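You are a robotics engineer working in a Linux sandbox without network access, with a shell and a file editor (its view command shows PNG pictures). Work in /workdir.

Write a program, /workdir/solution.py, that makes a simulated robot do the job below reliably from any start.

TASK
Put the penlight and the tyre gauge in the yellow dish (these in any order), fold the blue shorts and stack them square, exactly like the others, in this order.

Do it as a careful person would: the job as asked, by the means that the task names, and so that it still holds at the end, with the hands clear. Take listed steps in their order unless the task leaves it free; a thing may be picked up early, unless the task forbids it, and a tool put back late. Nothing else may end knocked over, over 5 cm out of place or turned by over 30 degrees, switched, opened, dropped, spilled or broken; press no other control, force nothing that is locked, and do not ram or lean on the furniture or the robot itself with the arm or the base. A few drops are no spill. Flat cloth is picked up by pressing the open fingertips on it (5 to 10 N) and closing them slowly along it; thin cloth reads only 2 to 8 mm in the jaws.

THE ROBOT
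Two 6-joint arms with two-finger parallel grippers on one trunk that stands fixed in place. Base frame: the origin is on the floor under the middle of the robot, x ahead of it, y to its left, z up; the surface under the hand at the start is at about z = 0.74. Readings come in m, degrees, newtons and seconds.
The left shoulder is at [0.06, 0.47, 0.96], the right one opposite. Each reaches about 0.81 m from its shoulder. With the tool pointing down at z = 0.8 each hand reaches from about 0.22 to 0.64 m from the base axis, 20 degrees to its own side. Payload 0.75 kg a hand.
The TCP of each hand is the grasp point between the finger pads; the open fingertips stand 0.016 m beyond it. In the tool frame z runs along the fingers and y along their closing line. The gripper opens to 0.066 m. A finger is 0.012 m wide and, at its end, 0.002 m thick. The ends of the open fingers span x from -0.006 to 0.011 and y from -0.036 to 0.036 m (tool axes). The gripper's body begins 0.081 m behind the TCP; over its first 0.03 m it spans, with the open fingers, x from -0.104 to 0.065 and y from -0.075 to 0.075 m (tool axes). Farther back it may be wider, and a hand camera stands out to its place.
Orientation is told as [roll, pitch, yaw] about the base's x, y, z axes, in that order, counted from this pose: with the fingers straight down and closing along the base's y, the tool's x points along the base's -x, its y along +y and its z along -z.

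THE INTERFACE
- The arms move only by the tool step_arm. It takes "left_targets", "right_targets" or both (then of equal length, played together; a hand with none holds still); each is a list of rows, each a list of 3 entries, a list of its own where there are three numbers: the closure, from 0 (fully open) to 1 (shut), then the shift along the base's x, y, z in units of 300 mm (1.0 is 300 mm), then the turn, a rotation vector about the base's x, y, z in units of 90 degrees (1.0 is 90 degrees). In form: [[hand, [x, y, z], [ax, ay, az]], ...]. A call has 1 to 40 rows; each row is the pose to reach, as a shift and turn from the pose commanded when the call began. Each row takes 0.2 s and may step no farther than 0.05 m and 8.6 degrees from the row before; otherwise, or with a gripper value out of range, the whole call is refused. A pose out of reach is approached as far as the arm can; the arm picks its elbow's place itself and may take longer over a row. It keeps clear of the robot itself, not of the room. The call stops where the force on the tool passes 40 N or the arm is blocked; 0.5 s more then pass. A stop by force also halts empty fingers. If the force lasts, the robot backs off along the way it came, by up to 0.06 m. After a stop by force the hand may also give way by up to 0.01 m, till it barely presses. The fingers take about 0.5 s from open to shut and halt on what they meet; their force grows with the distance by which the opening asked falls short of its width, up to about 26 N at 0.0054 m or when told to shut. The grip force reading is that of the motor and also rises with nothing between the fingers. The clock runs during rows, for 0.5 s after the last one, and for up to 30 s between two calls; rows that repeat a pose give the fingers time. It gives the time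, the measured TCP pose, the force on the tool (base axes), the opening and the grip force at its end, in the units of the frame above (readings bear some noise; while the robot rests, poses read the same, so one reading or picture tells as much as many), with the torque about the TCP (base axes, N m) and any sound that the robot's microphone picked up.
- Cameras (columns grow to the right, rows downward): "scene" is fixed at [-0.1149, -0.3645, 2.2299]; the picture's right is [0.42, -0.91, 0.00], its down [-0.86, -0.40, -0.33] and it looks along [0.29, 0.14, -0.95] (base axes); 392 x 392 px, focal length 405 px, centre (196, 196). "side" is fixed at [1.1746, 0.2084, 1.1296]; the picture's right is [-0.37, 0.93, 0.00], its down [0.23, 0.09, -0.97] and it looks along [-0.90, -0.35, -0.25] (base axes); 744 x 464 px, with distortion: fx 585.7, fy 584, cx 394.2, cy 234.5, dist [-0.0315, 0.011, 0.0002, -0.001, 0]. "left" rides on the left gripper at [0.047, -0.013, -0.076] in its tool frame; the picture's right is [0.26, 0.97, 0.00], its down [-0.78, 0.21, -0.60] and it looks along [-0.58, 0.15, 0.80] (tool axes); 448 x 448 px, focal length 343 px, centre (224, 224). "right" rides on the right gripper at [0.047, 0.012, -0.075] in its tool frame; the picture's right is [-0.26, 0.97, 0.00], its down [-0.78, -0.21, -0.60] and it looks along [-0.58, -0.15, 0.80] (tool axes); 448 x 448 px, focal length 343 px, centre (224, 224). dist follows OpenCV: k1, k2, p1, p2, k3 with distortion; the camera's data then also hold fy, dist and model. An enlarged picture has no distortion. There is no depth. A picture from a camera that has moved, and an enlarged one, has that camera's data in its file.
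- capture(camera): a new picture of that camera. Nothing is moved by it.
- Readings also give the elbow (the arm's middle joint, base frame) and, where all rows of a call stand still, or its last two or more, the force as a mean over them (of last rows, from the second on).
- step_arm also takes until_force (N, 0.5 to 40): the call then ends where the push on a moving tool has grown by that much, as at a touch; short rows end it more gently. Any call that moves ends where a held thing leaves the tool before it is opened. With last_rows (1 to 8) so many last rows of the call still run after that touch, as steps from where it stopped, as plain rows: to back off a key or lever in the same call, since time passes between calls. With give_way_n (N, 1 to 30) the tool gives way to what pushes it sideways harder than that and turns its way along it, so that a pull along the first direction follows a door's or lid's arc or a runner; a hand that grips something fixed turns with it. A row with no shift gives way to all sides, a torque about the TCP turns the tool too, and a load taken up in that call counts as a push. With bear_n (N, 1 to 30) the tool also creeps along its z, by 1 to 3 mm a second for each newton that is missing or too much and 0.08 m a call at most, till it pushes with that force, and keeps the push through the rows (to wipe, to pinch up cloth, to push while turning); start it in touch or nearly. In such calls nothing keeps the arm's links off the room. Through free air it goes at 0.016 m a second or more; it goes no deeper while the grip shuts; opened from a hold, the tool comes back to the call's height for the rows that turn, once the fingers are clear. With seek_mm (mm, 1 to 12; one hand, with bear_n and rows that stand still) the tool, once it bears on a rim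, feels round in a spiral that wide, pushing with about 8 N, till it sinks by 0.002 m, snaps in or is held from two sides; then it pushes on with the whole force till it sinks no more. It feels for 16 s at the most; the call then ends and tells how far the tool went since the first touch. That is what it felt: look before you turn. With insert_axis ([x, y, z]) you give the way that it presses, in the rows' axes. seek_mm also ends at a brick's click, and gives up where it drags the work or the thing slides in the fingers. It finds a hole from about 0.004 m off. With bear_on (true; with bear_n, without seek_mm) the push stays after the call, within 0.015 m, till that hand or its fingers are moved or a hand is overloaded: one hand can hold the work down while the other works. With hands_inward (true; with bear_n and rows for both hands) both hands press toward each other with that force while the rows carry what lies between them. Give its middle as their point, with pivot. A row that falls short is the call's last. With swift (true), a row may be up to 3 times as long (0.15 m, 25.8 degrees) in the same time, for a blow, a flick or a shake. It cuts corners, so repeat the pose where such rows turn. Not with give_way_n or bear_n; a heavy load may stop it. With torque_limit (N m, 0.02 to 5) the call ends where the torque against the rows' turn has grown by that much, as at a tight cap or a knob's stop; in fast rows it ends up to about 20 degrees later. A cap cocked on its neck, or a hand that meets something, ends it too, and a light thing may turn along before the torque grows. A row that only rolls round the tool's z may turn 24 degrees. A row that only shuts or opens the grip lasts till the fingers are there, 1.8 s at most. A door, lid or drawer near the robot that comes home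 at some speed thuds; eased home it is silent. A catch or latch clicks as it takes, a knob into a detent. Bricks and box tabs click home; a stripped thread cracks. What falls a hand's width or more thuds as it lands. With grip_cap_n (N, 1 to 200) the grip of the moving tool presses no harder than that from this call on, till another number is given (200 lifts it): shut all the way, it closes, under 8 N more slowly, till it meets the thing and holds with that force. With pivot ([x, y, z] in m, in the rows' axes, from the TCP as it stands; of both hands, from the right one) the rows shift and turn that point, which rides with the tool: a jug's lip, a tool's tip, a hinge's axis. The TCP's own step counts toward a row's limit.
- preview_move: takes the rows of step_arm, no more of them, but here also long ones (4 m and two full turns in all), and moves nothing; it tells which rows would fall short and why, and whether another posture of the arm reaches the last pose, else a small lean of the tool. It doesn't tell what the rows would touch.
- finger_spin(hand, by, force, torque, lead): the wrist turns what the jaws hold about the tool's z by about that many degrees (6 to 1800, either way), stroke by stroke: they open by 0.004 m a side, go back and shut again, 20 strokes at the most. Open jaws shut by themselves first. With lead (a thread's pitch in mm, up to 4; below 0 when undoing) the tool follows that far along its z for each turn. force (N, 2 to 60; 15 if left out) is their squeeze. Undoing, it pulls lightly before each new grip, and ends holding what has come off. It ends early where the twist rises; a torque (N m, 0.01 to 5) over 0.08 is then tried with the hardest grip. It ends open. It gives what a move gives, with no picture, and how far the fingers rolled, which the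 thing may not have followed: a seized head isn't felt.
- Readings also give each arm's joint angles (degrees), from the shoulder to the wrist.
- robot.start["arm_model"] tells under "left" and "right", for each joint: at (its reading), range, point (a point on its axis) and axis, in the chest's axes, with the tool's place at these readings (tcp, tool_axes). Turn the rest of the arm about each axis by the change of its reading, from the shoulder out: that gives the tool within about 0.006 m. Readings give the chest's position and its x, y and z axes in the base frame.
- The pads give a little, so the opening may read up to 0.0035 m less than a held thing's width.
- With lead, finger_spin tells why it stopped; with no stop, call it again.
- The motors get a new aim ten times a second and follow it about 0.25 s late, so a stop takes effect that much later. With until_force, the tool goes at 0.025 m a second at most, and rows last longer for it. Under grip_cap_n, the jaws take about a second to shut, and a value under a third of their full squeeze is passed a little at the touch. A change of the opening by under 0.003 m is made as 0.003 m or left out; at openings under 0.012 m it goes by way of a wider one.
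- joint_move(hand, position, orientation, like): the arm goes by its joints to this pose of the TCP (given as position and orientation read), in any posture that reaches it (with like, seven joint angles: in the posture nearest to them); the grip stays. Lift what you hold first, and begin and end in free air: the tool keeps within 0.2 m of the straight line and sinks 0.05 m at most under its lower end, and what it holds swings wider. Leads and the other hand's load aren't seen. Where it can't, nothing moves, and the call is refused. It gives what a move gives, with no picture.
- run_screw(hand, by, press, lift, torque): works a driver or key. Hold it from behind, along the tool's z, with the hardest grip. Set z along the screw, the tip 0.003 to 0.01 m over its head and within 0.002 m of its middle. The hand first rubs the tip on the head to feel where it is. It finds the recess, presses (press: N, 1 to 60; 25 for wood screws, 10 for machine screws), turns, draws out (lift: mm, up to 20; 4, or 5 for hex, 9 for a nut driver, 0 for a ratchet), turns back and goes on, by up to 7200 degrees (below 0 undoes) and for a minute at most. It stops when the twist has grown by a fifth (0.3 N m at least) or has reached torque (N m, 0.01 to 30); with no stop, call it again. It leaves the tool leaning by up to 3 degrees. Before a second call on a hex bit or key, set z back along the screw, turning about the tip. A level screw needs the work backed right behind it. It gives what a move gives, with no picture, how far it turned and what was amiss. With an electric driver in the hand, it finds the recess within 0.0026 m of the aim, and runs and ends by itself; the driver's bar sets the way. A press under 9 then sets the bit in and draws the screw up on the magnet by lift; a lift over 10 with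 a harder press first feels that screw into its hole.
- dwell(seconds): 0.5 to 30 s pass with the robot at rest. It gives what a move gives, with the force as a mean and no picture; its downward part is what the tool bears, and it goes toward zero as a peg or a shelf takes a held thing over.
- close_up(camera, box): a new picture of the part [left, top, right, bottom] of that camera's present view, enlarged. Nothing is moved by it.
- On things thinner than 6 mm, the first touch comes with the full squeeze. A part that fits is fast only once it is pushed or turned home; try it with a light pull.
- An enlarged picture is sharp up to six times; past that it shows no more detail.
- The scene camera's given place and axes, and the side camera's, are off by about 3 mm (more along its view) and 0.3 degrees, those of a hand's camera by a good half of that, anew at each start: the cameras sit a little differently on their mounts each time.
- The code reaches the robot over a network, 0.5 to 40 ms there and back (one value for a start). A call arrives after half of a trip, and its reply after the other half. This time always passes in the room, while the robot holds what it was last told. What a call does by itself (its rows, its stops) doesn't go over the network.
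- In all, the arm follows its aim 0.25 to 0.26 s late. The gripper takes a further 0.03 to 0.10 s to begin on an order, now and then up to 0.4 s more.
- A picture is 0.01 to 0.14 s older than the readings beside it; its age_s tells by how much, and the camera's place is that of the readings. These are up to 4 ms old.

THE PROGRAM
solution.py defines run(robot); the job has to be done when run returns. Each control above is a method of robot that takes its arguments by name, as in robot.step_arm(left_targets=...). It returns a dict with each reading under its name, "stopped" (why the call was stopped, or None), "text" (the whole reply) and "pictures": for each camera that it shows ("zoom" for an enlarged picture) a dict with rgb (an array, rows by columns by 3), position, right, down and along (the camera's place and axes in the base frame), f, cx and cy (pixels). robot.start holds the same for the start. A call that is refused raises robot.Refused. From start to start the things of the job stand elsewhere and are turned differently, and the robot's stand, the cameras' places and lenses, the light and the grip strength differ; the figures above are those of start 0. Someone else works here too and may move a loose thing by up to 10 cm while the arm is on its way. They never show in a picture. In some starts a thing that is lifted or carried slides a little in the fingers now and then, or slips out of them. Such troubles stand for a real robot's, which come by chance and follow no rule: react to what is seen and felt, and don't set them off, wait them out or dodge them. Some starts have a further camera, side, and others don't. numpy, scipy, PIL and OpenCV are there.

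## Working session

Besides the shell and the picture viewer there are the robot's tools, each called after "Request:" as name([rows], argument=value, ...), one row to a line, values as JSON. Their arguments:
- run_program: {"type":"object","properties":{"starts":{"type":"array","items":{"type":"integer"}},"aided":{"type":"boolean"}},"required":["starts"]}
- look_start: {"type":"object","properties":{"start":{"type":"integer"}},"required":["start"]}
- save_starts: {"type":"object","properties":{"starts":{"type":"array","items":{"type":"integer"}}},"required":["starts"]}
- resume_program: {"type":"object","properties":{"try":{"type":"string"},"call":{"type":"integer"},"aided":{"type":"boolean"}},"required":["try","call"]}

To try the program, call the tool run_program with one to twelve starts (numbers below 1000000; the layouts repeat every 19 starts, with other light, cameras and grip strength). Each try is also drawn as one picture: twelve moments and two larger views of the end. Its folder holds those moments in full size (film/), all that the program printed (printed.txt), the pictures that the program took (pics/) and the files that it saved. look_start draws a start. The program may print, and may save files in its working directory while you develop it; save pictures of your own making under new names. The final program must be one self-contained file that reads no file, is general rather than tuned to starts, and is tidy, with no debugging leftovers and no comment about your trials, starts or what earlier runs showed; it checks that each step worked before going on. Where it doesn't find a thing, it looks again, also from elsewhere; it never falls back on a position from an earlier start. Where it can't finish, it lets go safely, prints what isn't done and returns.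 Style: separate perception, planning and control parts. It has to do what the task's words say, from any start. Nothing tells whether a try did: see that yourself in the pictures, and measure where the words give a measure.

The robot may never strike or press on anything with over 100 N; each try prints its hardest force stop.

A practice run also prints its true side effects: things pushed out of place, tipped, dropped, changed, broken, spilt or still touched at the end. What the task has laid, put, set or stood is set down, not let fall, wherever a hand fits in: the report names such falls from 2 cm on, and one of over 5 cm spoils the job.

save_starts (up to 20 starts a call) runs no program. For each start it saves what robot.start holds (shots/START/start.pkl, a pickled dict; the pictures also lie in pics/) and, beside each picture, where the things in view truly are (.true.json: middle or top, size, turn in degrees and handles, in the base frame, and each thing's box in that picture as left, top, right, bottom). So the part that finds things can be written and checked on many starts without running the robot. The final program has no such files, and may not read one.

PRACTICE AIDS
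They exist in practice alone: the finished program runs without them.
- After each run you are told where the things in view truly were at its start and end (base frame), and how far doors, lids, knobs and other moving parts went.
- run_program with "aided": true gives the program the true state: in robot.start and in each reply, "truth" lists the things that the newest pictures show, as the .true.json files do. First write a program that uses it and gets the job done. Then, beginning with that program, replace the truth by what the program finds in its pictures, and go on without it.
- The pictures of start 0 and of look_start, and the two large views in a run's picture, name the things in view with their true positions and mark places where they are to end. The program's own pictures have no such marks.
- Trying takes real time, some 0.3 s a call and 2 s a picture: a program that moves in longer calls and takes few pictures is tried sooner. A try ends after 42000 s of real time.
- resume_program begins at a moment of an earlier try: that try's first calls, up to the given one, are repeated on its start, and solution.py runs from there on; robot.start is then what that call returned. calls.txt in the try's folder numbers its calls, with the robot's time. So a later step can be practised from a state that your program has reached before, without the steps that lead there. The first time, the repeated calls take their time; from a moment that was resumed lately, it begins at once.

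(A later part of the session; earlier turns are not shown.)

```bash
cd /workdir; cat src/c_control.py
```

```text
# ----------------------------------------------------------------------------
# Control
# ----------------------------------------------------------------------------

ROW_STEP, ROW_TURN = 0.048, 8.0
SHUT = 1.0
EMPTY = 0.0006
PARKING = {hand: Goal(SHOULDER[hand] + (0.05, 0.26 * SIDE[hand], 0.04), tool_axes(45.0 * SIDE[hand])) for hand in HANDS}


def closure_for(opening):
    return float(np.clip(1 - opening / FULL_OPENING, 0, 1))


def stiffness(hand, point):
    """Newtons for each metre that the hand is told to go beyond what it touches."""
    return np.interp(distance(point, SHOULDER[hand]), [0.35, 0.5, 0.7], [1800, 1200, 550])


class Arms:
    """Moves the arms through absolute poses and keeps track of what they were told."""

    def __init__(self, robot):
        self.robot = robot
        self.readings = robot.start if "left_position" in robot.start else robot.dwell(seconds=0.5)
        self.aim = {hand: Goal(self.position(hand), self.axes(hand), closure_for(self.opening(hand))) for hand in HANDS}
        self.parked_error = {}

    def position(self, hand):
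        return np.array(self.readings[hand + "_position"])

    def axes(self, hand):
        return Rotation.from_euler("xyz", self.readings[hand + "_orientation"], degrees=True).as_matrix() @ DOWN

    def force(self, hand):
        return np.array(self.readings[hand + "_contact_force"])

    def torque(self, hand):
        return np.array(self.readings[hand + "_wrist_torque"])

    def opening(self, hand):
        return self.readings[hand + "_opening"]

    def grip_force(self, hand):
        return self.readings[hand + "_grip_force"]

    def error(self, hand):
        return self.position(hand) - self.aim[hand].position

    def move(self, *waypoints, step=ROW_STEP, hold=0, **options):
        """Goes through waypoints, each a Goal per hand. Tells whether the last was reached."""
        hands = [hand for hand in HANDS if any(hand in waypoint for waypoint in waypoints)]
        rows = [{hand: self.aim[hand] for hand in hands}]
        for waypoint in waypoints:
            rows += self._rows_between(rows[-1], waypoint, step)
        rows = rows[1:] + rows[-1:] * hold
        return all(self._play(rows[first:first + 40], options) for first in range(0, len(rows), 40))

    @staticmethod
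    def _rows_between(start, waypoint, step):
        end = {hand: Goal(*(old if new is None else new for old, new in zip(goal, waypoint.get(hand, Goal()))))
               for hand, goal in start.items()}
        count = int(np.ceil(max(max(np.linalg.norm(end[hand].position - goal.position) / step,
                                    angle_between(end[hand].axes, goal.axes) / ROW_TURN, 1) for hand, goal in start.items())))
        return [{hand: blend(goal, end[hand], share)._replace(closure=goal.closure + share * (end[hand].closure - goal.closure))
                 for hand, goal in start.items()} for share in np.arange(1, count + 1) / count]

    def _play(self, rows, options):
        targets = {}
        for hand in rows[0]:
            origin = self.aim[hand]
            targets[hand + "_targets"] = [
                [float(np.clip(row[hand].closure, 0, 1)), ((row[hand].position - origin.position) / 0.3).tolist(),
                 (Rotation.from_matrix(row[hand].axes @ origin.axes.T).as_rotvec() / (np.pi / 2)).tolist()]
                for row in rows]
        self.readings = self.robot.step_arm(**targets, **options)
        shortfall = re.search(r"\(row (\d+):[^)]*short by ([\d.]+) m", self.readings["text"])
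        reached = not self.readings["stopped"] and "out of reach" not in self.readings["text"]
        for hand, goal in rows[-1].items():
            if reached:
                self.aim[hand] = goal
            elif shortfall and not self.readings["stopped"] and float(shortfall[2]) < 0.012:
                self.aim[hand] = rows[int(shortfall[1]) - 1][hand]
            else:
                self.aim[hand] = Goal(self.position(hand), self.axes(hand), goal.closure)
        return reached

    def orient(self, positions, options):
        """Picks orientations for some hands that keep them clear of each other and of a hand that holds still."""
        still = {hand: self.aim[hand] for hand in HANDS if hand not in options}
        return choose_orientations({**positions, **{hand: aim.position for hand, aim in still.items()}},
                                   {**options, **{hand: (aim.axes[None], np.zeros(1)) for hand, aim in still.items()}})

    def carry(self, *places, **options):
        """Goes through places, each a (position, yaw[, lean]) per hand, leaning the tool as the reach demands."""
        waypoints = []
        for place in places:
            before = waypoints[-1] if waypoints else self.aim
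            positions = {hand: np.array(wish[0], float) for hand, wish in place.items()}
            axes = self.orient(positions, {
                hand: carry_options(hand, positions[hand], *wish[1:], before=before[hand]) for hand, wish in place.items()})
            waypoints.append({hand: Goal(positions[hand], axes[hand]) for hand in place})
        return self.move(*waypoints, **options)

    def travel(self, goals):
        """Takes hands to poses by way of free air."""
        if all(distance(self.aim[hand].position, goal.position) < 0.07
               and angle_between(self.aim[hand].axes, goal.axes) < 60 for hand, goal in goals.items()):
            return self.move(goals)
        return self.move(*free_ways(self.aim, goals))

    def shift(self, offsets, closure=None, **options):
        return self.move({hand: Goal(self.aim[hand].position + offset, None, closure)
                          for hand, offset in offsets.items()}, **options)

    def settle(self, positions, tolerance=0.004):
        """Brings the hands to positions as they are read, against the joints' friction."""
        for _ in range(3):
            offsets = {hand: position - self.position(hand) for hand, position in positions.items()}
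            if max(map(np.linalg.norm, offsets.values())) < tolerance or not self.shift(offsets):
                break

    def set_closure(self, hands, *closures, **options):
        return self.move(*({hand: Goal(closure=closure) for hand in hands} for closure in closures), **options)

    def withdraw(self, hands, height=0.07):
        """Draws the hands back along their fingers."""
        return self.shift({hand: -height * self.aim[hand].axes[:, 2] + 0.02 * UP for hand in hands})

    def is_parked(self, hand):
        return distance(self.aim[hand].position, PARKING[hand].position) < 0.06

    def park(self, hands=HANDS):
        """Swings hands out of the scene camera's view of the table, unless they are shut on something."""
        goals = {hand: PARKING[hand] for hand in hands if self.aim[hand].closure < 0.95 and not self.is_parked(hand)}
        if goals and self.travel(goals):
            for hand in goals:
                self._allow_for_creep(hand)

    def _allow_for_creep(self, hand):
        """Bearing on something shifts the robot's own aim, which shows as a changed error at the parking place."""
        creep = self.error(hand) - self.parked_error.setdefault(hand, self.error(hand))
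        if np.linalg.norm(creep) > 0.01:
            self.aim[hand] = self.aim[hand]._replace(position=self.aim[hand].position + creep)


Pinch = namedtuple("Pinch", "point line opening freedom flips", defaults=((0.0, 180.0),))


class Hands:
    """Takes hold of things and of cloth, and lets them go."""

    PRESS = 11.0
    GRIP = 28.0

    def __init__(self, arms):
        self.arms = arms
        self.missed = set()

    def hover(self, pinches, later_turn=0.0, height=0.04, setback=0.0):
        """Brings the fingers over the points, closing along the lines."""
        arms = self.arms
        axes = arms.orient({hand: pinch.point + FINGERTIP * UP for hand, pinch in pinches.items()}, {
            hand: pinch_options(hand, pinch.point, pinch.line, pinch.freedom, later_turn, flips=pinch.flips)
            for hand, pinch in pinches.items()})
        goals = {}
        for hand, pinch in pinches.items():
            position = pinch.point + height * UP + axes[hand] @ (setback, 0, -FINGERTIP)
            goals[hand] = Goal(position, axes[hand], closure_for(pinch.opening))
        return arms.travel(goals)

    def fingertips(self, hand):
        return self.arms.position(hand) + FINGERTIP * self.arms.axes(hand)[:, 2]

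    def holds(self):
        return {hand: self.fingertips(hand) for hand in HANDS}

    def tool_place(self, hand, point):
        """Where the tool stands when its fingertips are at a point."""
        return point - FINGERTIP * self.arms.axes(hand)[:, 2]

    def reaches(self, hand, point):
        """Whether the hand can press on a point without turning."""
        return posture(hand, self.tool_place(hand, point) - 0.02 * UP, self.arms.aim[hand].axes).slack > 1

    def lower(self, hand, point, clear=0.035):
        """Takes the fingertips to a point from straight above, or until they touch; tells how far above it they end."""
        arms, place = self.arms, self.tool_place(hand, point)
        arms.settle({hand: place + clear * UP}, 0.003)
        arms.shift({hand: place - arms.position(hand) + 0.005 * UP}, step=0.012)
        for _ in range(8):
            offset = place - arms.position(hand)
            if offset[2] > -0.002 or arms.force(hand)[2] > 6 or not arms.shift({hand: np.clip(offset, -0.006, 0.006)}):
                break
        for bearable in (6, 9, 9, 9):
            if arms.force(hand)[2] > bearable:
                arms.shift({hand: 0.003 * UP})
        return arms.position(hand)[2] - place[2]

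    def shut(self, hands):
        """Shuts the fingers, and once more from a little wider where the grip stays weak."""
        arms = self.arms
        for again in range(3):
            if again:
                arms.move({hand: Goal(closure=closure_for(arms.opening(hand) + 0.004)) for hand in hands})
            if not arms.set_closure(hands, SHUT, grip_cap_n=self.GRIP):
                arms.set_closure(hands, SHUT)
            hands = [hand for hand in hands if arms.opening(hand) > EMPTY and arms.grip_force(hand) < 15]
            if not hands:
                break

    def let_go(self, hand, margin=0.008):
        """Opens just enough to free a thing and rises off it."""
        self.arms.set_closure([hand], closure_for(self.arms.opening(hand) + margin))
        self.arms.withdraw([hand])

    def press(self, points, force=PRESS, level=False):
        """Presses the fingertips on the cloth; if asked, so that both of them bear."""
        arms = self.arms
        aim = {hand: self.tool_place(hand, point) - arms.error(hand) * [0.7, 0.7, 0] - 0.7 * force / stiffness(hand, point) * UP
               for hand, point in points.items()}
        arms.move({hand: Goal(at(aim[hand], arms.aim[hand].position[2])) for hand in aim},
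                  {hand: Goal(aim[hand] + 0.018 * UP) for hand in aim}, {hand: Goal(aim[hand]) for hand in aim}, step=0.02)
        self._bear(points, force)
        if level:
            for angle in (4.0, 2.0, 1.0):
                self._roll_level(points, angle)
            self._bear(points, force)

    def _bear(self, points, force):
        arms = self.arms
        for _ in range(5):
            lacks = {hand: force - arms.force(hand)[2] for hand, point in points.items()
                     if arms.force(hand)[2] < force - 1.5 and self.fingertips(hand)[2] > point[2] - 0.018}
            gaps = {hand: max(self.fingertips(hand)[2] - points[hand][2], 0) * (lack > force - 3) for hand, lack in lacks.items()}
            if not lacks or not arms.shift({hand: -min(gaps[hand] + (lack + 1) / stiffness(hand, points[hand]), 0.015) * UP
                                            for hand, lack in lacks.items()}):
                break

    def _roll_level(self, points, angle):
        """Lifts the fingers, rolls them the way the wrist's torque shows, and presses again."""
        arms, goals, lifts = self.arms, {}, {}
        for hand, point in points.items():
            aim = arms.aim[hand]
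            torque = arms.torque(hand) - FINGERTIP * np.cross(arms.axes(hand)[:, 2], arms.force(hand))
            position = aim.position + 0.6 * at(point - self.fingertips(hand), 0)
            rolled = rolled_about_tips(position, aim.axes, angle * np.sign(torque @ hinge_of(aim.axes)))
            slack = min(posture(hand, rolled[0] + rise * UP, rolled[1]).slack for rise in (-0.01, 0.07))
            goals[hand] = Goal(*rolled) if slack > 0.5 else Goal(aim.position, aim.axes)
            lifts[hand] = (max(arms.error(hand)[2], 0) + 0.03) * UP
        raised = {hand: goal._replace(position=goal.position + lifts[hand]) for hand, goal in goals.items()}
        arms.move({hand: Goal(arms.aim[hand].position + lifts[hand]) for hand in goals}, raised, raised, goals, step=0.025)

    def pinch(self, points, least=EMPTY, deeper=None, lift=0.025, force=PRESS, level=True, tug=False):
        """Gathers cloth under the hovering fingers and lifts it; tells whether each hand holds at least this thickness.

        With a step for each hand that leads deeper into the cloth, a thin hold is put back and tried again there.
        """
        arms, points, thin = self.arms, dict(points), list(points)
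        closures = {hand: arms.aim[hand].closure for hand in points}
        for again in range(4 if deeper else 1):
            if again:
                self.put_back({hand: points[hand] for hand in thin}, closures)
                points.update({hand: points[hand] + at(deeper[hand], 0) / again for hand in thin})
            self.press({hand: points[hand] for hand in thin}, force + again, level and not again)
            self.shut(thin)
            arms.move({hand: Goal(arms.position(hand) + lift * UP) for hand in thin}, step=0.02)
            if tug and all(arms.opening(hand) > least for hand in points):
                self.tug()
            thin = [hand for hand in points if not least < arms.opening(hand) < 0.025]
            if not thin:
                break
        return not thin

    def snatch(self, hand, point):
        """Pinches any thickness of cloth; only a hand that has missed before levels its fingertips for it."""
        caught = self.pinch({hand: point}, level=hand in self.missed)
        if not caught:
            self.missed.add(hand)
        return caught

    def tug(self):
        """Pulls the hands apart for a moment, which draws out layers that are barely caught."""
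        before = {hand: Goal(self.arms.aim[hand].position) for hand in HANDS}
        self.stretch(self.span() + 0.04, 10.0)
        self.arms.move(before)
        self.tighten(HANDS)

    def put_back(self, points, closures):
        """Sets pinched cloth down where it was, and smooths it by opening the fingers on it."""
        self.press(points, 6.0)
        self.arms.move({hand: Goal(closure=closures[hand]) for hand in points})
        self.arms.move({hand: Goal(self.tool_place(hand, point) + 0.05 * UP) for hand, point in points.items()})

    def approach(self, hand, path, height, way=None):
        """Brings the shut fingers over the start of a path, in a posture that can follow it."""
        axes = self.arms.orient({hand: path[0] + FINGERTIP * UP}, {hand: path_options(hand, path, way)})[hand]
        self.arms.travel({hand: Goal(path[0] + height * UP - FINGERTIP * axes[:, 2], axes, 0.9)})

    def drag(self, hand, path, force=6.0):
        """Presses the fingers on something flat and takes it along a path."""
        arms = self.arms
        self.approach(hand, path, 0.045)
        self.press({hand: path[0]}, force + 3)
        lead = arms.aim[hand].position - at(self.fingertips(hand) - path[0], 0) - path[0]
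        arms.move(*({hand: Goal(point + lead)} for point in path[1:]), step=0.025, bear_n=force)
        arms.shift({hand: at(path[-1] - self.fingertips(hand), 0)}, bear_n=force)
        arms.withdraw([hand], 0.09)

    def push(self, hand, start, end, tips_first=True):
        """Moves the fingertips just above the table from one point to another, and tells where they got."""
        arms, way = self.arms, at(unit((end - start)[:2]), 0)
        self.approach(hand, [start, end], 0.08, way[:2] if tips_first else None)
        self.lower(hand, start, 0.06)
        arms.shift({hand: at(end - self.fingertips(hand) - 0.004 * way, 0)}, step=0.02)
        for _ in range(3):
            offset = end - self.fingertips(hand)
            if offset @ way < 0.002 or not arms.shift({hand: at(offset, max(offset[2], -0.004))}):
                break
        reached = self.fingertips(hand)
        arms.shift({hand: -0.035 * way + 0.01 * UP})
        arms.withdraw([hand], 0.09)
        return reached

    def slide(self, hand, offset, turn):
        """Moves what is gripped over the table, leaning along the fingers' faces as the reach demands."""
        arms = self.arms
        point, line = self.fingertips(hand) + offset, heading(arms.aim[hand].axes[:, 1]) + turn
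        axes, cost = pinch_options(hand, point, line, 0, tilt=tilt_of(arms.aim[hand].axes))
        cost = cost + 1000 * (axes[:, :, 1] @ arms.aim[hand].axes[:, 1] < 0)
        axes = arms.orient({hand: point}, {hand: (axes, cost)})[hand]
        arms.move({hand: Goal(point - FINGERTIP * axes[:, 2] - arms.error(hand), axes)}, step=0.025)

    def holds_cloth(self, hand):
        return self.arms.aim[hand].closure > 0.94 and EMPTY < self.arms.opening(hand) < 0.025

    def both_hold(self):
        return all(map(self.holds_cloth, HANDS))

    def holds_thing(self, hand):
        return 0.012 < self.arms.opening(hand) < 0.036

    def tighten(self, hands):
        weak = [hand for hand in hands if self.holds_cloth(hand) and self.arms.grip_force(hand) < 15]
        if weak:
            self.arms.set_closure(weak, 0.95, SHUT)

    def span(self):
        return float(np.linalg.norm(self.arms.position("left") - self.arms.position("right")))

    def stretch(self, longest, pull=7.5):
        """Moves the hands apart until the cloth is taut, and gives the span."""
        arms = self.arms
        while self.span() < longest:
            apart = unit(arms.position("left") - arms.position("right"))
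            if (arms.force("right") - arms.force("left")) @ apart / 2 > pull:
                arms.shift({hand: -0.004 * SIDE[hand] * apart for hand in HANDS})
                break
            if not arms.shift({hand: 0.012 * SIDE[hand] * apart for hand in HANDS}):
                break
        return self.span()

    def lay(self, places):
        """Takes what hangs from both hands to a first place, lets it settle and lays it through the others."""
        for _ in range(3):
            laid = self.arms.carry(places[0], hold=4) and self.arms.carry(*places[1:], step=0.035)
            if not self.both_hold():
                raise Setback("the shorts slip out of the fingers")
            if laid:
                return
        raise Setback("the arms do not get through the laying")

    def release(self, hands, opening=0.045):
        self.arms.set_closure(hands, closure_for(opening))
        self.arms.withdraw(hands, 0.06)

    def leave_lying(self):
        """Lowers the hands that are shut to the table, and takes both hands away."""
        arms = self.arms
        shut = [hand for hand in HANDS if arms.aim[hand].closure > 0.94]
        if shut:
            arms.shift({hand: min(TABLE + 0.02 - self.fingertips(hand)[2], 0) * UP for hand in shut}, step=0.03)
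            self.release(shut)
        arms.park()
```

```bash
cd /workdir; cat src/a_plans.py src/b_qcloth.py
```

```text
# ----------------------------------------------------------------------------
# Planning: places for the rigid things
# ----------------------------------------------------------------------------

def touches(box, point, margin):
    return bool((np.abs(box.frame.local(point)) < np.array([box.length, box.width]) / 2 + margin).all())


def beside_wall(tray, point, margin=0.03):
    """Whether a pinch at this point might catch the tray."""
    return touches(tray, point, margin) and not touches(tray, point, -margin)


def lies_in(thing, dish):
    ends = thing.frame.world([(-thing.length / 2, 0), (thing.length / 2, 0)])
    return all(touches(dish, end, -0.005) for end in ends)


def picking_hand(thing):
    return "right" if distance(thing.frame.origin, SHOULDER["right"]) < 0.595 else "left"


def relay_place(table, tray, neighbour):
    """A free place near the table's edge that both hands reach."""
    places = [np.array([max(table.near + x, 0.32), y]) for x in (0.09, 0.12) for y in np.arange(-0.1, 0.06, 0.02)]

    def cost(place):
        crowding = 0.3 * (touches(tray, place, 0.06) + touches(neighbour, place, 0.06))
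        return max(distance(place, SHOULDER["left"]), distance(place, SHOULDER["right"]) + 0.02) + crowding

    return Frame(min(places, key=cost), 90.0)


def raking(point):
    """The path that rakes a thing away from the robot's platform; where the fingers do not fit behind it, they drag it."""
    return [at((x, point[1]), TABLE + 0.006) for x in (max(point[0] - 0.03, PLATFORM_EDGE + 0.011), 0.275)]


def way_past(tray, start, end):
    """Points on the straight way between two others, drawn towards the robot where the tray stands in it."""
    points = [(start + share * (end - start))[:2] for share in SHARES]
    for point in points:
        while touches(tray, point, 0.05) and point[0] > 0.25:
            point[0] -= 0.01
    return points


def tray_aside(table, tray):
    """The nearest place for the tray that leaves room for the shorts and keeps them in the left hand's reach."""
    rim = Frame(np.zeros(2), tray.frame.angle).world(along_outline(rectangle(tray.length, tray.width), 0.02))
    steps = np.stack(np.meshgrid(np.arange(0, 0.36, 0.01), np.arange(0, 0.36, 0.01)), -1).reshape(-1, 2)
    places = tray.frame.origin + steps
    x, y = np.moveaxis(places[:, None] + rim, -1, 0)
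    in_the_way = sum(depth.max(axis=1).clip(0) for depth in (0.29 - y, np.minimum(0.43 - y, table.front + 0.34 - x)))
    off_table = y.max(axis=1) - table.left
    too_far = np.linalg.norm(places - SHOULDER["left"][:2], axis=1) - 0.725
    cost = np.linalg.norm(steps, axis=1) + np.clip([5 * in_the_way, 20 * off_table, 20 * too_far], 0, None).sum(axis=0)
    return Frame(places[np.argmin(cost)], tray.frame.angle)


def tray_hold(tray, goal):
    """The place on a wall, and the heading across it, by which the tray slides to a goal with the least turning."""
    holds = [((-tray.length / 2, y), 0.0) for y in np.arange(-0.07, 0.071, 0.02)]
    holds += [((x, tray.width / 2), 90.0) for x in np.arange(-0.1, 0.101, 0.02)]
    across = left_of(unit(tray.frame.local(goal.origin)))

    def cost(hold):
        reach = max(distance(frame.world(hold[0]), SHOULDER["left"]) for frame in (tray.frame, goal))
        return abs(across @ hold[0]) + 0.2 * max(reach - 0.58, 0) + 5 * max(reach - 0.66, 0)

    return min(holds, key=cost)


def place_in_dish(dish, neighbour):
    """Where a thing goes in the dish's frame: beside its neighbour, if that lies there."""
    side = np.sign(dish.frame.local(neighbour.frame.origin)[1]) if lies_in(neighbour, dish) else 1.0
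    return np.array([0.0, -0.017 * side])


# ----------------------------------------------------------------------------
# Planning: the cloth's way
# ----------------------------------------------------------------------------

FAR_REACH = 0.71
# How far to the left the shorts' centre line lies while they are spread out.
FOLDING_LINE = 0.085
# The line along which the shorts are trailed by their legs.
TRAIL = Frame(np.array([0.0, 0.02]), 0.0)
TRAIL_HALF_SPAN = 0.25


def leftmost_reach(x, reach=FAR_REACH):
    """How far to the left the right hand gets at this distance ahead."""
    return SHOULDER["right"][1] + np.sqrt(max(reach ** 2 - (x - SHOULDER["right"][0]) ** 2, 0))


def room_ahead(frame, half_span, reach):
    """How far ahead of a frame both hands get, side by side."""
    rooms = []
    for hand in HANDS:
        behind, aside = frame.local(SHOULDER[hand]) - (0, SIDE[hand] * half_span)
        rooms.append(behind + np.sqrt(max(reach ** 2 - aside ** 2, 0)))
    return min(rooms)


def reaching(hand, position, lean, twist=0.0):
    """A place for one hand, whose fingers lean the way the arm points."""
    return {hand: (position, bearing(hand, position) + twist, (lean, bearing(hand, position)))}


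def two_handed(frame, half_span, stations, yaws, ground=TABLE):
    """Places for both hands, side by side, at stations (ahead, height) of a frame."""
    return [{hand: (at(frame.world((ahead, SIDE[hand] * half_span)), ground + height), yaws[hand] + frame.angle)
             for hand in HANDS} for ahead, height in stations]


def touching_down(start):
    """Stations that brush the lower edge of the hanging shorts over the table, away from the robot, from this distance ahead."""
    start = max(start, 0.245)
    return [(start, LENGTH + 0.07), (start + 0.01, LENGTH - 0.01), (start + 0.12, LENGTH - 0.055)]


TRAIL_END = room_ahead(TRAIL, TRAIL_HALF_SPAN, FAR_REACH)


def drawing_out(table):
    """Stations that draw the shorts away from the robot, so that whatever hangs lowest trails."""
    return touching_down(table.front - 0.025) + [(0.59, 0.3), (TRAIL_END, 0.04)]


def trail_past(tray):
    """The line along which the trailing waistband keeps clear of the tray."""
    wall = tray.frame.world(rectangle(tray.length, tray.width))[:, 1].min()
    return Frame(np.array([0.0, np.clip(wall - 0.26, -0.025, TRAIL.origin[1])]), 0.0)


def drawing_in(table):
    """Stations that drag the waistband towards the robot till both hands reach it, and fold the legs back from the edge."""
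    turn = max(0.365, table.near + 0.085)
    return [(0.7, 0.54), (0.675, 0.49), (0.55, 0.425), (turn + 0.005, 0.33), (turn, 0.19), (turn + 0.065, 0.055)]


def outward_lay(edge, waist):
    """Stations that lay the shorts out between two distances ahead; what does not fit in between is laid in a pleat."""
    return touching_down(edge) + [(max(edge + 0.255, 0.55), 0.3), (waist - 0.22, 0.21), (waist - 0.035, 0.055), (waist, 0.035)]


def strip_place(table):
    """The middle of the halved shorts' fold; on a far table it lies to the right, for the right hand to reach across them."""
    ahead = np.clip(table.near + 0.047, 0.29, 0.372)
    return Frame(np.array([ahead, -min(0.5 * (ahead - 0.29), 0.038)]), 0.0)


def hem_pinch(corners, leg, axes):
    """Where the hand goes so that a finger is well inside the hem of the left leg (1), the right one (-1) or each (0)."""
    closing = axes[:, 1] * np.sign(axes[1, 1])
    hems = corners[:, 0] + np.array([1, -1]) * closing[0] * FULL_OPENING / 2
    aside = leg * (np.ptp(corners[:, 1]) - 0.042) / 2
    return at((max(hems.mean() + 0.018, hems.max() + 0.014), corners[:, 1].mean() + aside), TABLE + 0.004)


def cross_fold(widths):
    """How far from the waist the fold runs, and its slant, such that the legs' ends come out as wide as the pile's."""
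    slant = np.clip(min((0.311 - width) / (2 * (along - 0.27)) for along, width in widths.items()), 0, 0.09)
    return 0.262 - 0.06 * slant, slant


def inward_lay(drop, start):
    """Stations that brush the long and then the short edge of hanging cloth over the ground, towards the robot."""
    touch = min(start - 0.115, 0.27)
    return [(start, drop + 0.07), (start - 0.015, drop + 0.015), (start - 0.09, drop - 0.03),
            (touch, 0.2), (touch - 0.085, 0.17), (0.04, 0.06), (0.0, 0.03)]


# An inward lay so short that little slides over the pile's far edge.
PILE_LAY = [(0.34, 0.33), (0.33, 0.265), (0.25, 0.245), (0.225, 0.195), (0.16, 0.168), (0.04, 0.06), (0.0, 0.03)]
PILE_LIFT = [(0.04, 0.08), (0.14, 0.18), (0.19, 0.27), (0.19, 0.34)]
# Makes up for how the cloth settles as the fingers let it go.
LAYING_DRIFT = np.array([0.001, 0.008])


# ----------------------------------------------------------------------------
# Planning: the pile's way
# ----------------------------------------------------------------------------

# The pile slides like a body of this radius of gyration when it is pressed on top, and when it is pushed by a side.
DRAG_GYRATION, PUSH_GYRATION = 0.13, 0.11


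def pile_offset(frame, goal):
    """How far the pile's outline is from where it should be."""
    return np.linalg.norm(frame.world(FOLDED) - goal.world(FOLDED), axis=1).max()


def lies_near(frame, goal, gap, turn):
    return distance(frame.world(PILE_MIDDLE), goal.world(PILE_MIDDLE)) < gap and abs(frame.angle - goal.angle) < turn


def pile_aside(table, pile, dish):
    """Where the pile leaves room for the shorts while they are spread out."""
    limit = strip_place(table).origin[1] - 0.255
    if pile.world(FOLDED)[:, 1].max() < limit:
        return pile
    behind_dish = dish.frame.origin[0] + dish.width / 2 + 0.035
    return Frame(np.array([max(pile.origin[0], behind_dish), max(limit - 0.028, table.right + 0.255)]), 0.0)


def stacking_place(table, dish):
    """Where both hands reach over the pile, clear of the dish."""
    best, outline = np.array([max(table.near - 0.015, 0.26), -0.025, 12.0]), along_outline(FOLDED, 0.015)
    changes = sorted(np.ndindex(16, 5, 3), key=lambda change: np.dot(change, (1, 0.8, 1)))
    places = [Frame(np.array([x, y]), angle) for x, y, angle in best + np.array(changes) * (0.01, 0.01, 4)]
    return next((place for place in places if not any(touches(dish, point, 0.015) for point in place.world(outline))), places[0])


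def waiting_place(table, stacking, half_span):
    """Where the hands set the folded shorts down while the pile is fetched."""
    return Frame(np.array([max(table.near + 0.05, 0.265), stacking.origin[1] + 0.335 - half_span]), stacking.angle - 7)


def pile_motions(angle, holds, paths, dish, gyration):
    """While points of the pile follow paths: its last headings, how errors of heading grow, and how far it shoves the dish."""
    holds, paths = holds @ (1, 1j), paths @ (1, 1j)
    arms = holds - PILE_MIDDLE @ (1, 1j)
    angles, growth = [np.radians(angle) + np.zeros(len(holds))], 0.0
    for step in np.diff(paths).T:
        moment = step * np.conj(arms * np.exp(1j * angles[-1])) / (gyration ** 2 + np.abs(arms) ** 2)
        angles.append(angles[-1] + moment.imag)
        growth = growth - moment.real
    angles = np.stack(angles, axis=1)
    rim = dish.frame.world(along_outline(rectangle(dish.length, dish.width), 0.05)) @ (1, 1j)
    local = (rim - paths[..., None]) * np.exp(-1j * angles[..., None]) + holds[:, None, None]
    overlap = np.minimum(local.real + 0.02, 0.175 - np.abs(local.imag + 0.15)).max(axis=-1)
    return np.degrees(angles[:, -1]), np.exp(growth), overlap


def plan_drag(frame, goal, dish):
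    """The path for a fingertip on the pile that brings it closest to a goal, past the dish."""
    spots = [(x, y) for x in np.arange(0.035, 0.24, 0.025) for y in -np.arange(0.035, 0.26, 0.025) if x < 0.17 or y > -0.16]
    bends = [(0.5, 0.0)] + [(share, bulge) for share in (0.15, 0.5, 0.85) for bulge in (0.04, 0.08, 0.14)]
    holds = np.repeat(spots, len(bends), axis=0)
    shares, bulges = np.tile(bends, (len(spots), 1)).T[..., None]
    starts, ends = frame.world(holds), goal.world(holds)
    vias = starts + shares * (ends - starts) + bulges * (1, 0)
    paths = np.concatenate([np.linspace(starts, vias, 10, endpoint=False, axis=1), np.linspace(vias, ends, 11, axis=1)], axis=1)
    angles, growth, overlap = pile_motions(frame.angle, holds, paths, dish, DRAG_GYRATION)
    shove = (overlap.max(axis=1) - overlap[:, [0, -1]].max(axis=1).clip(0, 0.02)).clip(0)
    reach = np.linalg.norm(paths - SHOULDER["right"][:2], axis=-1).max(axis=1)
    cost = np.abs(angles - goal.angle) + 2 * growth + 30 * bulges[:, 0] + 1500 * shove
    cost += 30 * (reach - 0.58).clip(0) + 3000 * (reach - FAR_REACH).clip(0)
    best = np.argmin(cost)
    return [starts[best], vias[best], ends[best]]


# The rectangle that the folded shorts have to fill, in the pile's frame.
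STACK = Box(Frame(np.array([0.139, -0.154]), 0.0), 0.278, 0.314)


Push = namedtuple("Push", "hand side hold start way length")
# Places on the pile's sides, each with the heading that leads into the pile.
PUSH_SPOTS = ([(x, 0, -90) for x in np.arange(0.03, 0.24, 0.025)] + [(0, -y, 0) for y in np.arange(0.045, 0.23, 0.025)]
              + [(0.272, -y, 180) for y in (0.045, 0.095, 0.145)] + [(x, -0.29, 90) for x in (0.07, 0.1, 0.13, 0.16)])
PUSHES = np.array([(*spot, skew, length) for spot in PUSH_SPOTS for skew in (-15, 0, 15)
                   for length in (0.008, 0.018, 0.035, 0.06, 0.1, 0.15)])
PUSH_RUN_UP = 0.035
PUSH_HEIGHT = TABLE + 0.016


def wrist_reach(hand, points, headings):
    """How far from the shoulder the wrist has to be for pushes with the fingers pointing their way."""
    offsets = (points - SHOULDER[hand][:2]) @ (1, 1j)
    leans = headings + wrapped(np.angle(offsets, deg=True) - headings).clip(-65, 65)
    return np.abs(offsets - 0.135 * np.exp(1j * np.radians(leans)))


def turned(points, angles):
    products = points @ (1, 1j) * np.exp(1j * np.radians(angles))
    return np.stack([products.real, products.imag], axis=-1)


def pile_misses(origins, angles, goal):
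    """How badly poses of the pile miss a goal; what lies beyond it is hard to draw back."""
    offsets = origins + turned(PILE_MIDDLE, angles) - goal.world(PILE_MIDDLE)
    gaps = np.linalg.norm(offsets, axis=-1)
    return gaps + 3 * (gaps - 0.015).clip(0, 0.04) + offsets[..., 0].clip(0) + 0.002 * np.abs(angles - goal.angle)


def first_push(frame, goal, dish, barred, depth=8, breadth=80):
    """Searches for a series of pushes that takes the pile to a goal past the dish, and gives the first one's number or -1."""
    origins, angles, costs, firsts = frame.origin[None], np.array([frame.angle]), np.zeros(1), None
    ranking = [(pile_misses(*frame, goal) - 0.003, -1)]
    for _ in range(depth):
        states, moves = (grid.ravel() for grid in np.indices((len(angles), len(PUSHES))))
        holds, (sides, skews, lengths) = PUSHES[moves, :2], PUSHES[moves, 2:].T
        headings = angles[states] + sides + skews
        starts, ways = origins[states] + turned(holds, angles[states]), direction(headings).T
        run_ups, ends = starts - PUSH_RUN_UP * ways, starts + lengths[:, None] * ways
        reach = np.min([np.maximum(wrist_reach(hand, run_ups, headings), wrist_reach(hand, ends, headings)) for hand in HANDS], axis=0)
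        angles, _, overlap = pile_motions(angles[states], holds, np.linspace(starts, ends, 5, axis=1), dish, PUSH_GYRATION)
        origins, firsts = ends - turned(holds, angles), moves if firsts is None else firsts[states]
        misses = pile_misses(origins, angles, goal)
        costs = costs[states] + 0.003 + 0.03 * misses + 0.00005 * np.abs(skews) + 0.3 * (reach - 0.57).clip(0)
        costs += 3 * (overlap[:, 1:].max(axis=1) + 0.12 * lengths - overlap[:, 0].clip(0.016)).clip(0)
        blocked = (np.abs(dish.frame.local(run_ups)) < np.array([dish.length, dish.width]) / 2 + 0.025).all(axis=1)
        blocked |= (reach > 0.585) | (run_ups[:, 0] - 0.03 * ways[:, 0] < PLATFORM_EDGE + 0.06)
        blocked |= origins[:, 0] < min(frame.origin[0], 0.26) - 0.02
        costs += 10 * (blocked | np.isin(firsts, barred))
        order = np.argsort(costs + misses)
        ranking.append(((costs + misses)[order[0]], firsts[order[0]]))
        cells = np.rint(np.column_stack([origins[order] / 0.035, angles[order] / 10])) @ (1, 1e3, 1e6)
        kept = order[np.sort(np.unique(cells, return_index=True)[1])[:breadth]]
        origins, angles, costs, firsts = origins[kept], angles[kept], costs[kept], firsts[kept]
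    return min(ranking)[1]


def plan_push(frame, goal, dish):
    """The next push towards a goal that a hand can make, or None if there is none or no need of one."""
    if lies_near(frame, goal, 0.02, 11):
        return None
    barred = []
    for _ in range(25):
        barred.append(first_push(frame, goal, dish, barred))
        if barred[-1] < 0:
            break
        x, y, side, skew, length = PUSHES[barred[-1]]
        start, way = frame.world((x, y)), direction(frame.angle + side + skew)
        path = [at(start + step * way, PUSH_HEIGHT) for step in (-PUSH_RUN_UP, length)]
        costs = {hand: path_options(hand, path, way)[1].min(initial=np.inf) for hand in HANDS}
        hand = min(costs, key=costs.get)
        if np.isfinite(costs[hand]):
            return Push(hand, side, np.array([x, y]), start, way, length)
    return None


Tip = namedtuple("Tip", "point inward sharpness")


def inward_at(view, cloth, point, radius):
    return unit(view.points[cloth & view.within(point, radius)].mean(axis=0) - point)


def cloth_tips(view, cloth, bare, radius=0.022):
    """Corners of the cloth's silhouette that stand out over bare ground."""
    size = int(radius / view.cell)
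    disk = cv2.getStructuringElement(cv2.MORPH_ELLIPSE, (2 * size + 1,) * 2).astype(np.float32)
    cloth = view.grown(view.grown(cloth, -0.003), 0.003)
    share = cv2.filter2D((bare & ~cloth).astype(np.float32), -1, disk / disk.sum())
    share *= cloth & ~ndimage.binary_erosion(cloth)
    peaks = (share > 0.53) & (share < 0.8) & (share == ndimage.maximum_filter(share, 2 * size))
    return [Tip(point, inward_at(view, cloth, point, radius), sharpness)
            for point, sharpness in zip(view.points[peaks], share[peaks])]


def tip_near(view, point, radius=0.03):
    """The cloth's corner close to where it is expected, or None."""
    cloth = view.coloured("blue")
    tips = cloth_tips(view, cloth, view.seen, 0.016)
    tips = [tip for tip in tips if distance(tip.point, point) < radius]
    return max(tips, key=lambda tip: tip.sharpness - 4 * distance(tip.point, point), default=None)


def outermost_tip(tips, expected):
    """Of the corners close to a frame's origin, a sharp one that lies farthest back, or None."""
    def cost(tip):
        return expected.local(tip.point)[0] + 3 * max(distance(tip.point, expected.origin) - 0.045, 0) - 0.15 * tip.sharpness

    return min((tip for tip in tips if distance(tip.point, expected.origin) < 0.12), key=cost, default=None)


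def farthest_tip(view, cloth, way):
    """The end of the cloth's silhouette in a direction, at a corner if there is one close by; None if there is no cloth."""
    cloth = view.grown(largest_patch(view.grown(cloth, -0.003)), 0.003)
    end = max(view.points[cloth], key=lambda point: point @ way, default=None)
    if end is None:
        return None
    tips = [tip for tip in cloth_tips(view, cloth, view.seen, 0.028) if distance(tip.point, end) < 0.045]
    return max(tips, key=lambda tip: tip.sharpness, default=Tip(end, inward_at(view, cloth, end, 0.025), 0.5))


def trails_broadly(view, cloth):
    """Whether the cloth's near end is as broad as only the waist can be."""
    ahead, aside = np.moveaxis(TRAIL.local(view.points), -1, 0)
    cloth = view.grown(cloth & (np.abs(aside) < 0.24), -0.004)
    end = ahead[cloth].min()
    return end < 0.445 and view.area(cloth & (np.abs(ahead - end - 0.06) < 0.02)) > 0.24 * 0.04


def trailing_corner(view, cloth, front):
    """The corner that trails farthest behind the hands, or None."""
    def lead(tip):
        ahead, aside = TRAIL.local(tip.point)
        return ahead - 0.35 * abs(aside)

    tips = [tip for tip in cloth_tips(view, cloth, view.seen) if tip.point[0] > front and -0.27 < tip.point[1] < 0.39]
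    return min((tip for tip in tips if lead(tip) < 0.43), key=lead, default=None)


def waistband_ends(view, cloth):
    """Two sharp corners on the far side, one for each hand, with a straight edge of a waistband's length between; or None."""
    tips = [tip for tip in cloth_tips(view, cloth, view.seen) if tip.sharpness > 0.575 and tip.point[0] > 0.47]
    pairs = [{"left": left, "right": right} for left, right in itertools.permutations(tips, 2)
             if 0.3 < distance(left.point, right.point) < 0.41 and left.point[1] - right.point[1] > 0.25]
    for pair in sorted(pairs, key=lambda pair: -sum(tip.point[0] + 0.3 * tip.sharpness for tip in pair.values())):
        ends = {hand: tip.point for hand, tip in pair.items()}
        inside, outside = (view.sample(cloth, frame_between(ends).world(np.linspace((ahead, -0.13), (ahead, 0.13))))
                           for ahead in (-0.03, 0.04))
        if inside.all() and not outside.any():
            return ends
    return None


def run_end(view, mask, start, way, longest):
    """How far a patch goes on from a point in it."""
    steps = np.arange(0, longest, view.cell)
    inside = view.sample(mask, start + steps[:, None] * way)
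    return longest if inside.all() else steps[np.argmin(inside)]


def inner_hem_corners(view, cloth, guess):
    """The corners of the right and left leg beside the gap between them, or None."""
    brightness = view.channels[2]
    size = int(0.014 / view.cell) | 1
    cloth = cloth & (brightness > 0.68 * ndimage.grey_closing(brightness, (size, size)))
    cloth = view.grown(view.grown(cloth, -0.003), 0.003)
    local = guess.local(view.points)
    across = cv2.morphologyEx(cloth.astype(np.uint8), cv2.MORPH_CLOSE, np.ones((int(0.13 / view.cell) | 1, 1), np.uint8),
                              borderType=cv2.BORDER_CONSTANT, borderValue=0) > 0
    gap = across & ~cloth & view.seen & (np.abs(local) < (0.14, 0.1)).all(axis=-1)
    labels, count = ndimage.label(ndimage.binary_dilation(gap))
    patches = [gap & (labels == label) for label in range(1, count + 1)]
    gap = max(patches, key=lambda patch: np.ptp(local[patch][:, 0]), default=None)
    if gap is None or np.ptp(local[gap][:, 0]) < 0.015:
        return None
    points = local[gap]
    end = points[:, 0].max()
    mouth = points[np.abs(points[:, 0] - max(end - 0.018, points[:, 0].min())) < 0.004]
    corners = []
    for side, edge in ((1, mouth[:, 1].max()), (-1, mouth[:, 1].min())):
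        start = guess.world((mouth[0, 0], edge + side * 0.013))
        corners.append(guess.world((mouth[0, 0] + run_end(view, cloth, start, direction(guess.angle), 0.06), edge)))
    return np.array(corners)


def refind_hem_corners(view, expected, play):
    """The inner corners of the right and left leg that best explain a hand's view, close to where they are expected."""
    evidence = (view.coloured("blue") - 1.5 * (view.seen & (view.warmth() > 0.04) & (view.channels[0] > 45))) * view.cell ** 2
    pulls = [0.002 * np.linalg.norm(view.points - corner, axis=-1) for corner in expected]
    corners = expected
    for margin in (play, 0.03):
        window = ((view.points > corners.min(axis=0) - margin) & (view.points < corners.max(axis=0) + (0.03, margin))).all(axis=-1)
        to_right = np.cumsum(np.cumsum((evidence * window)[:, ::-1], axis=1)[:, ::-1], axis=0)
        right, left = to_right - pulls[0], to_right[-1] - to_right - pulls[1]
        both = right.max(axis=1)[:, None] + left.max(axis=1) - np.tri(len(left), k=-1)
        rows = np.unravel_index(np.argmax(both), both.shape)
        corners = np.array([view.points[row, np.argmax(score[row])] for row, score in zip(rows, (right, left))])
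    return corners


def edge_point(view, mask, frame, start, angle, longest=0.3):
    """Where a patch ends on the way from a point of a frame along one of its headings."""
    start, way = frame.world(start), direction(frame.angle + angle)
    return start + way * run_end(view, mask, start, way, longest)


def fit_garment(view, mask, outline, angles, hidden=None):
    """Fits an outline to a patch of cloth, trying it at several headings."""
    centre = view.points[mask].mean(axis=0)
    middle = along_outline(outline).mean(axis=0)
    return fit_outline(view, mask, outline, [Frame(Frame(centre, angle).world(-middle), angle) for angle in angles], hidden)


def measure_strip(view, cloth):
    """The frame of the halved shorts, from the waist end of their fold, and how well they match their outline."""
    frame, misfit = fit_garment(view, cloth, HALVED, (-90,))
    first, last = (edge_point(view, cloth, frame, (along, 0.12), -90) for along in (0.04, 0.23))
    frame = Frame(first, heading(last - first))
    waist = frame.local(edge_point(view, cloth, frame, (0.06, 0.09), 180))[0]
    return Frame(frame.world((waist, 0)), frame.angle), misfit


def strip_edge(view, cloth, strip, along, side):
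    """How far from the strip's fold its outer edge (side 1) or its inner edge (side -1) lies."""
    return strip.local(edge_point(view, cloth, strip, (along, 0.13), 90 * side))[1]


def measure_pack(view, cloth, hidden, angle):
    """The tightest rectangle round the twice folded shorts, and how well they match their outline."""
    points, boxes = view.points[view.grown(view.grown(cloth, -0.004), 0.004)], []
    for frame in (Frame(np.zeros(2), angle + turn) for turn in np.arange(-7, 7.1, 0.5)):
        local = frame.local(points)
        low, high = local.min(axis=0), local.max(axis=0)
        boxes.append(Box(Frame(frame.world((low + high) / 2), frame.angle), *(high - low)))
    return min(boxes, key=lambda box: box.length + box.width), fit_garment(view, cloth, FOLDED, (angle,), hidden)[1]


def measure_overhang(view, frame, box):
    """How far the pile and all that lies on it stand out of a box in its frame: behind and to the right, ahead and to the left."""
    cloth = view.grown(largest_patch(view.grown(view.coloured("blue"), -0.004)), 0.004)
    local = box.frame.local(frame.local(view.points[view.top_face(cloth, PILE_TOP - TABLE - 0.01)]))
    return np.array([-local.min(axis=0), local.max(axis=0)]) - (box.length / 2, box.width / 2)
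```

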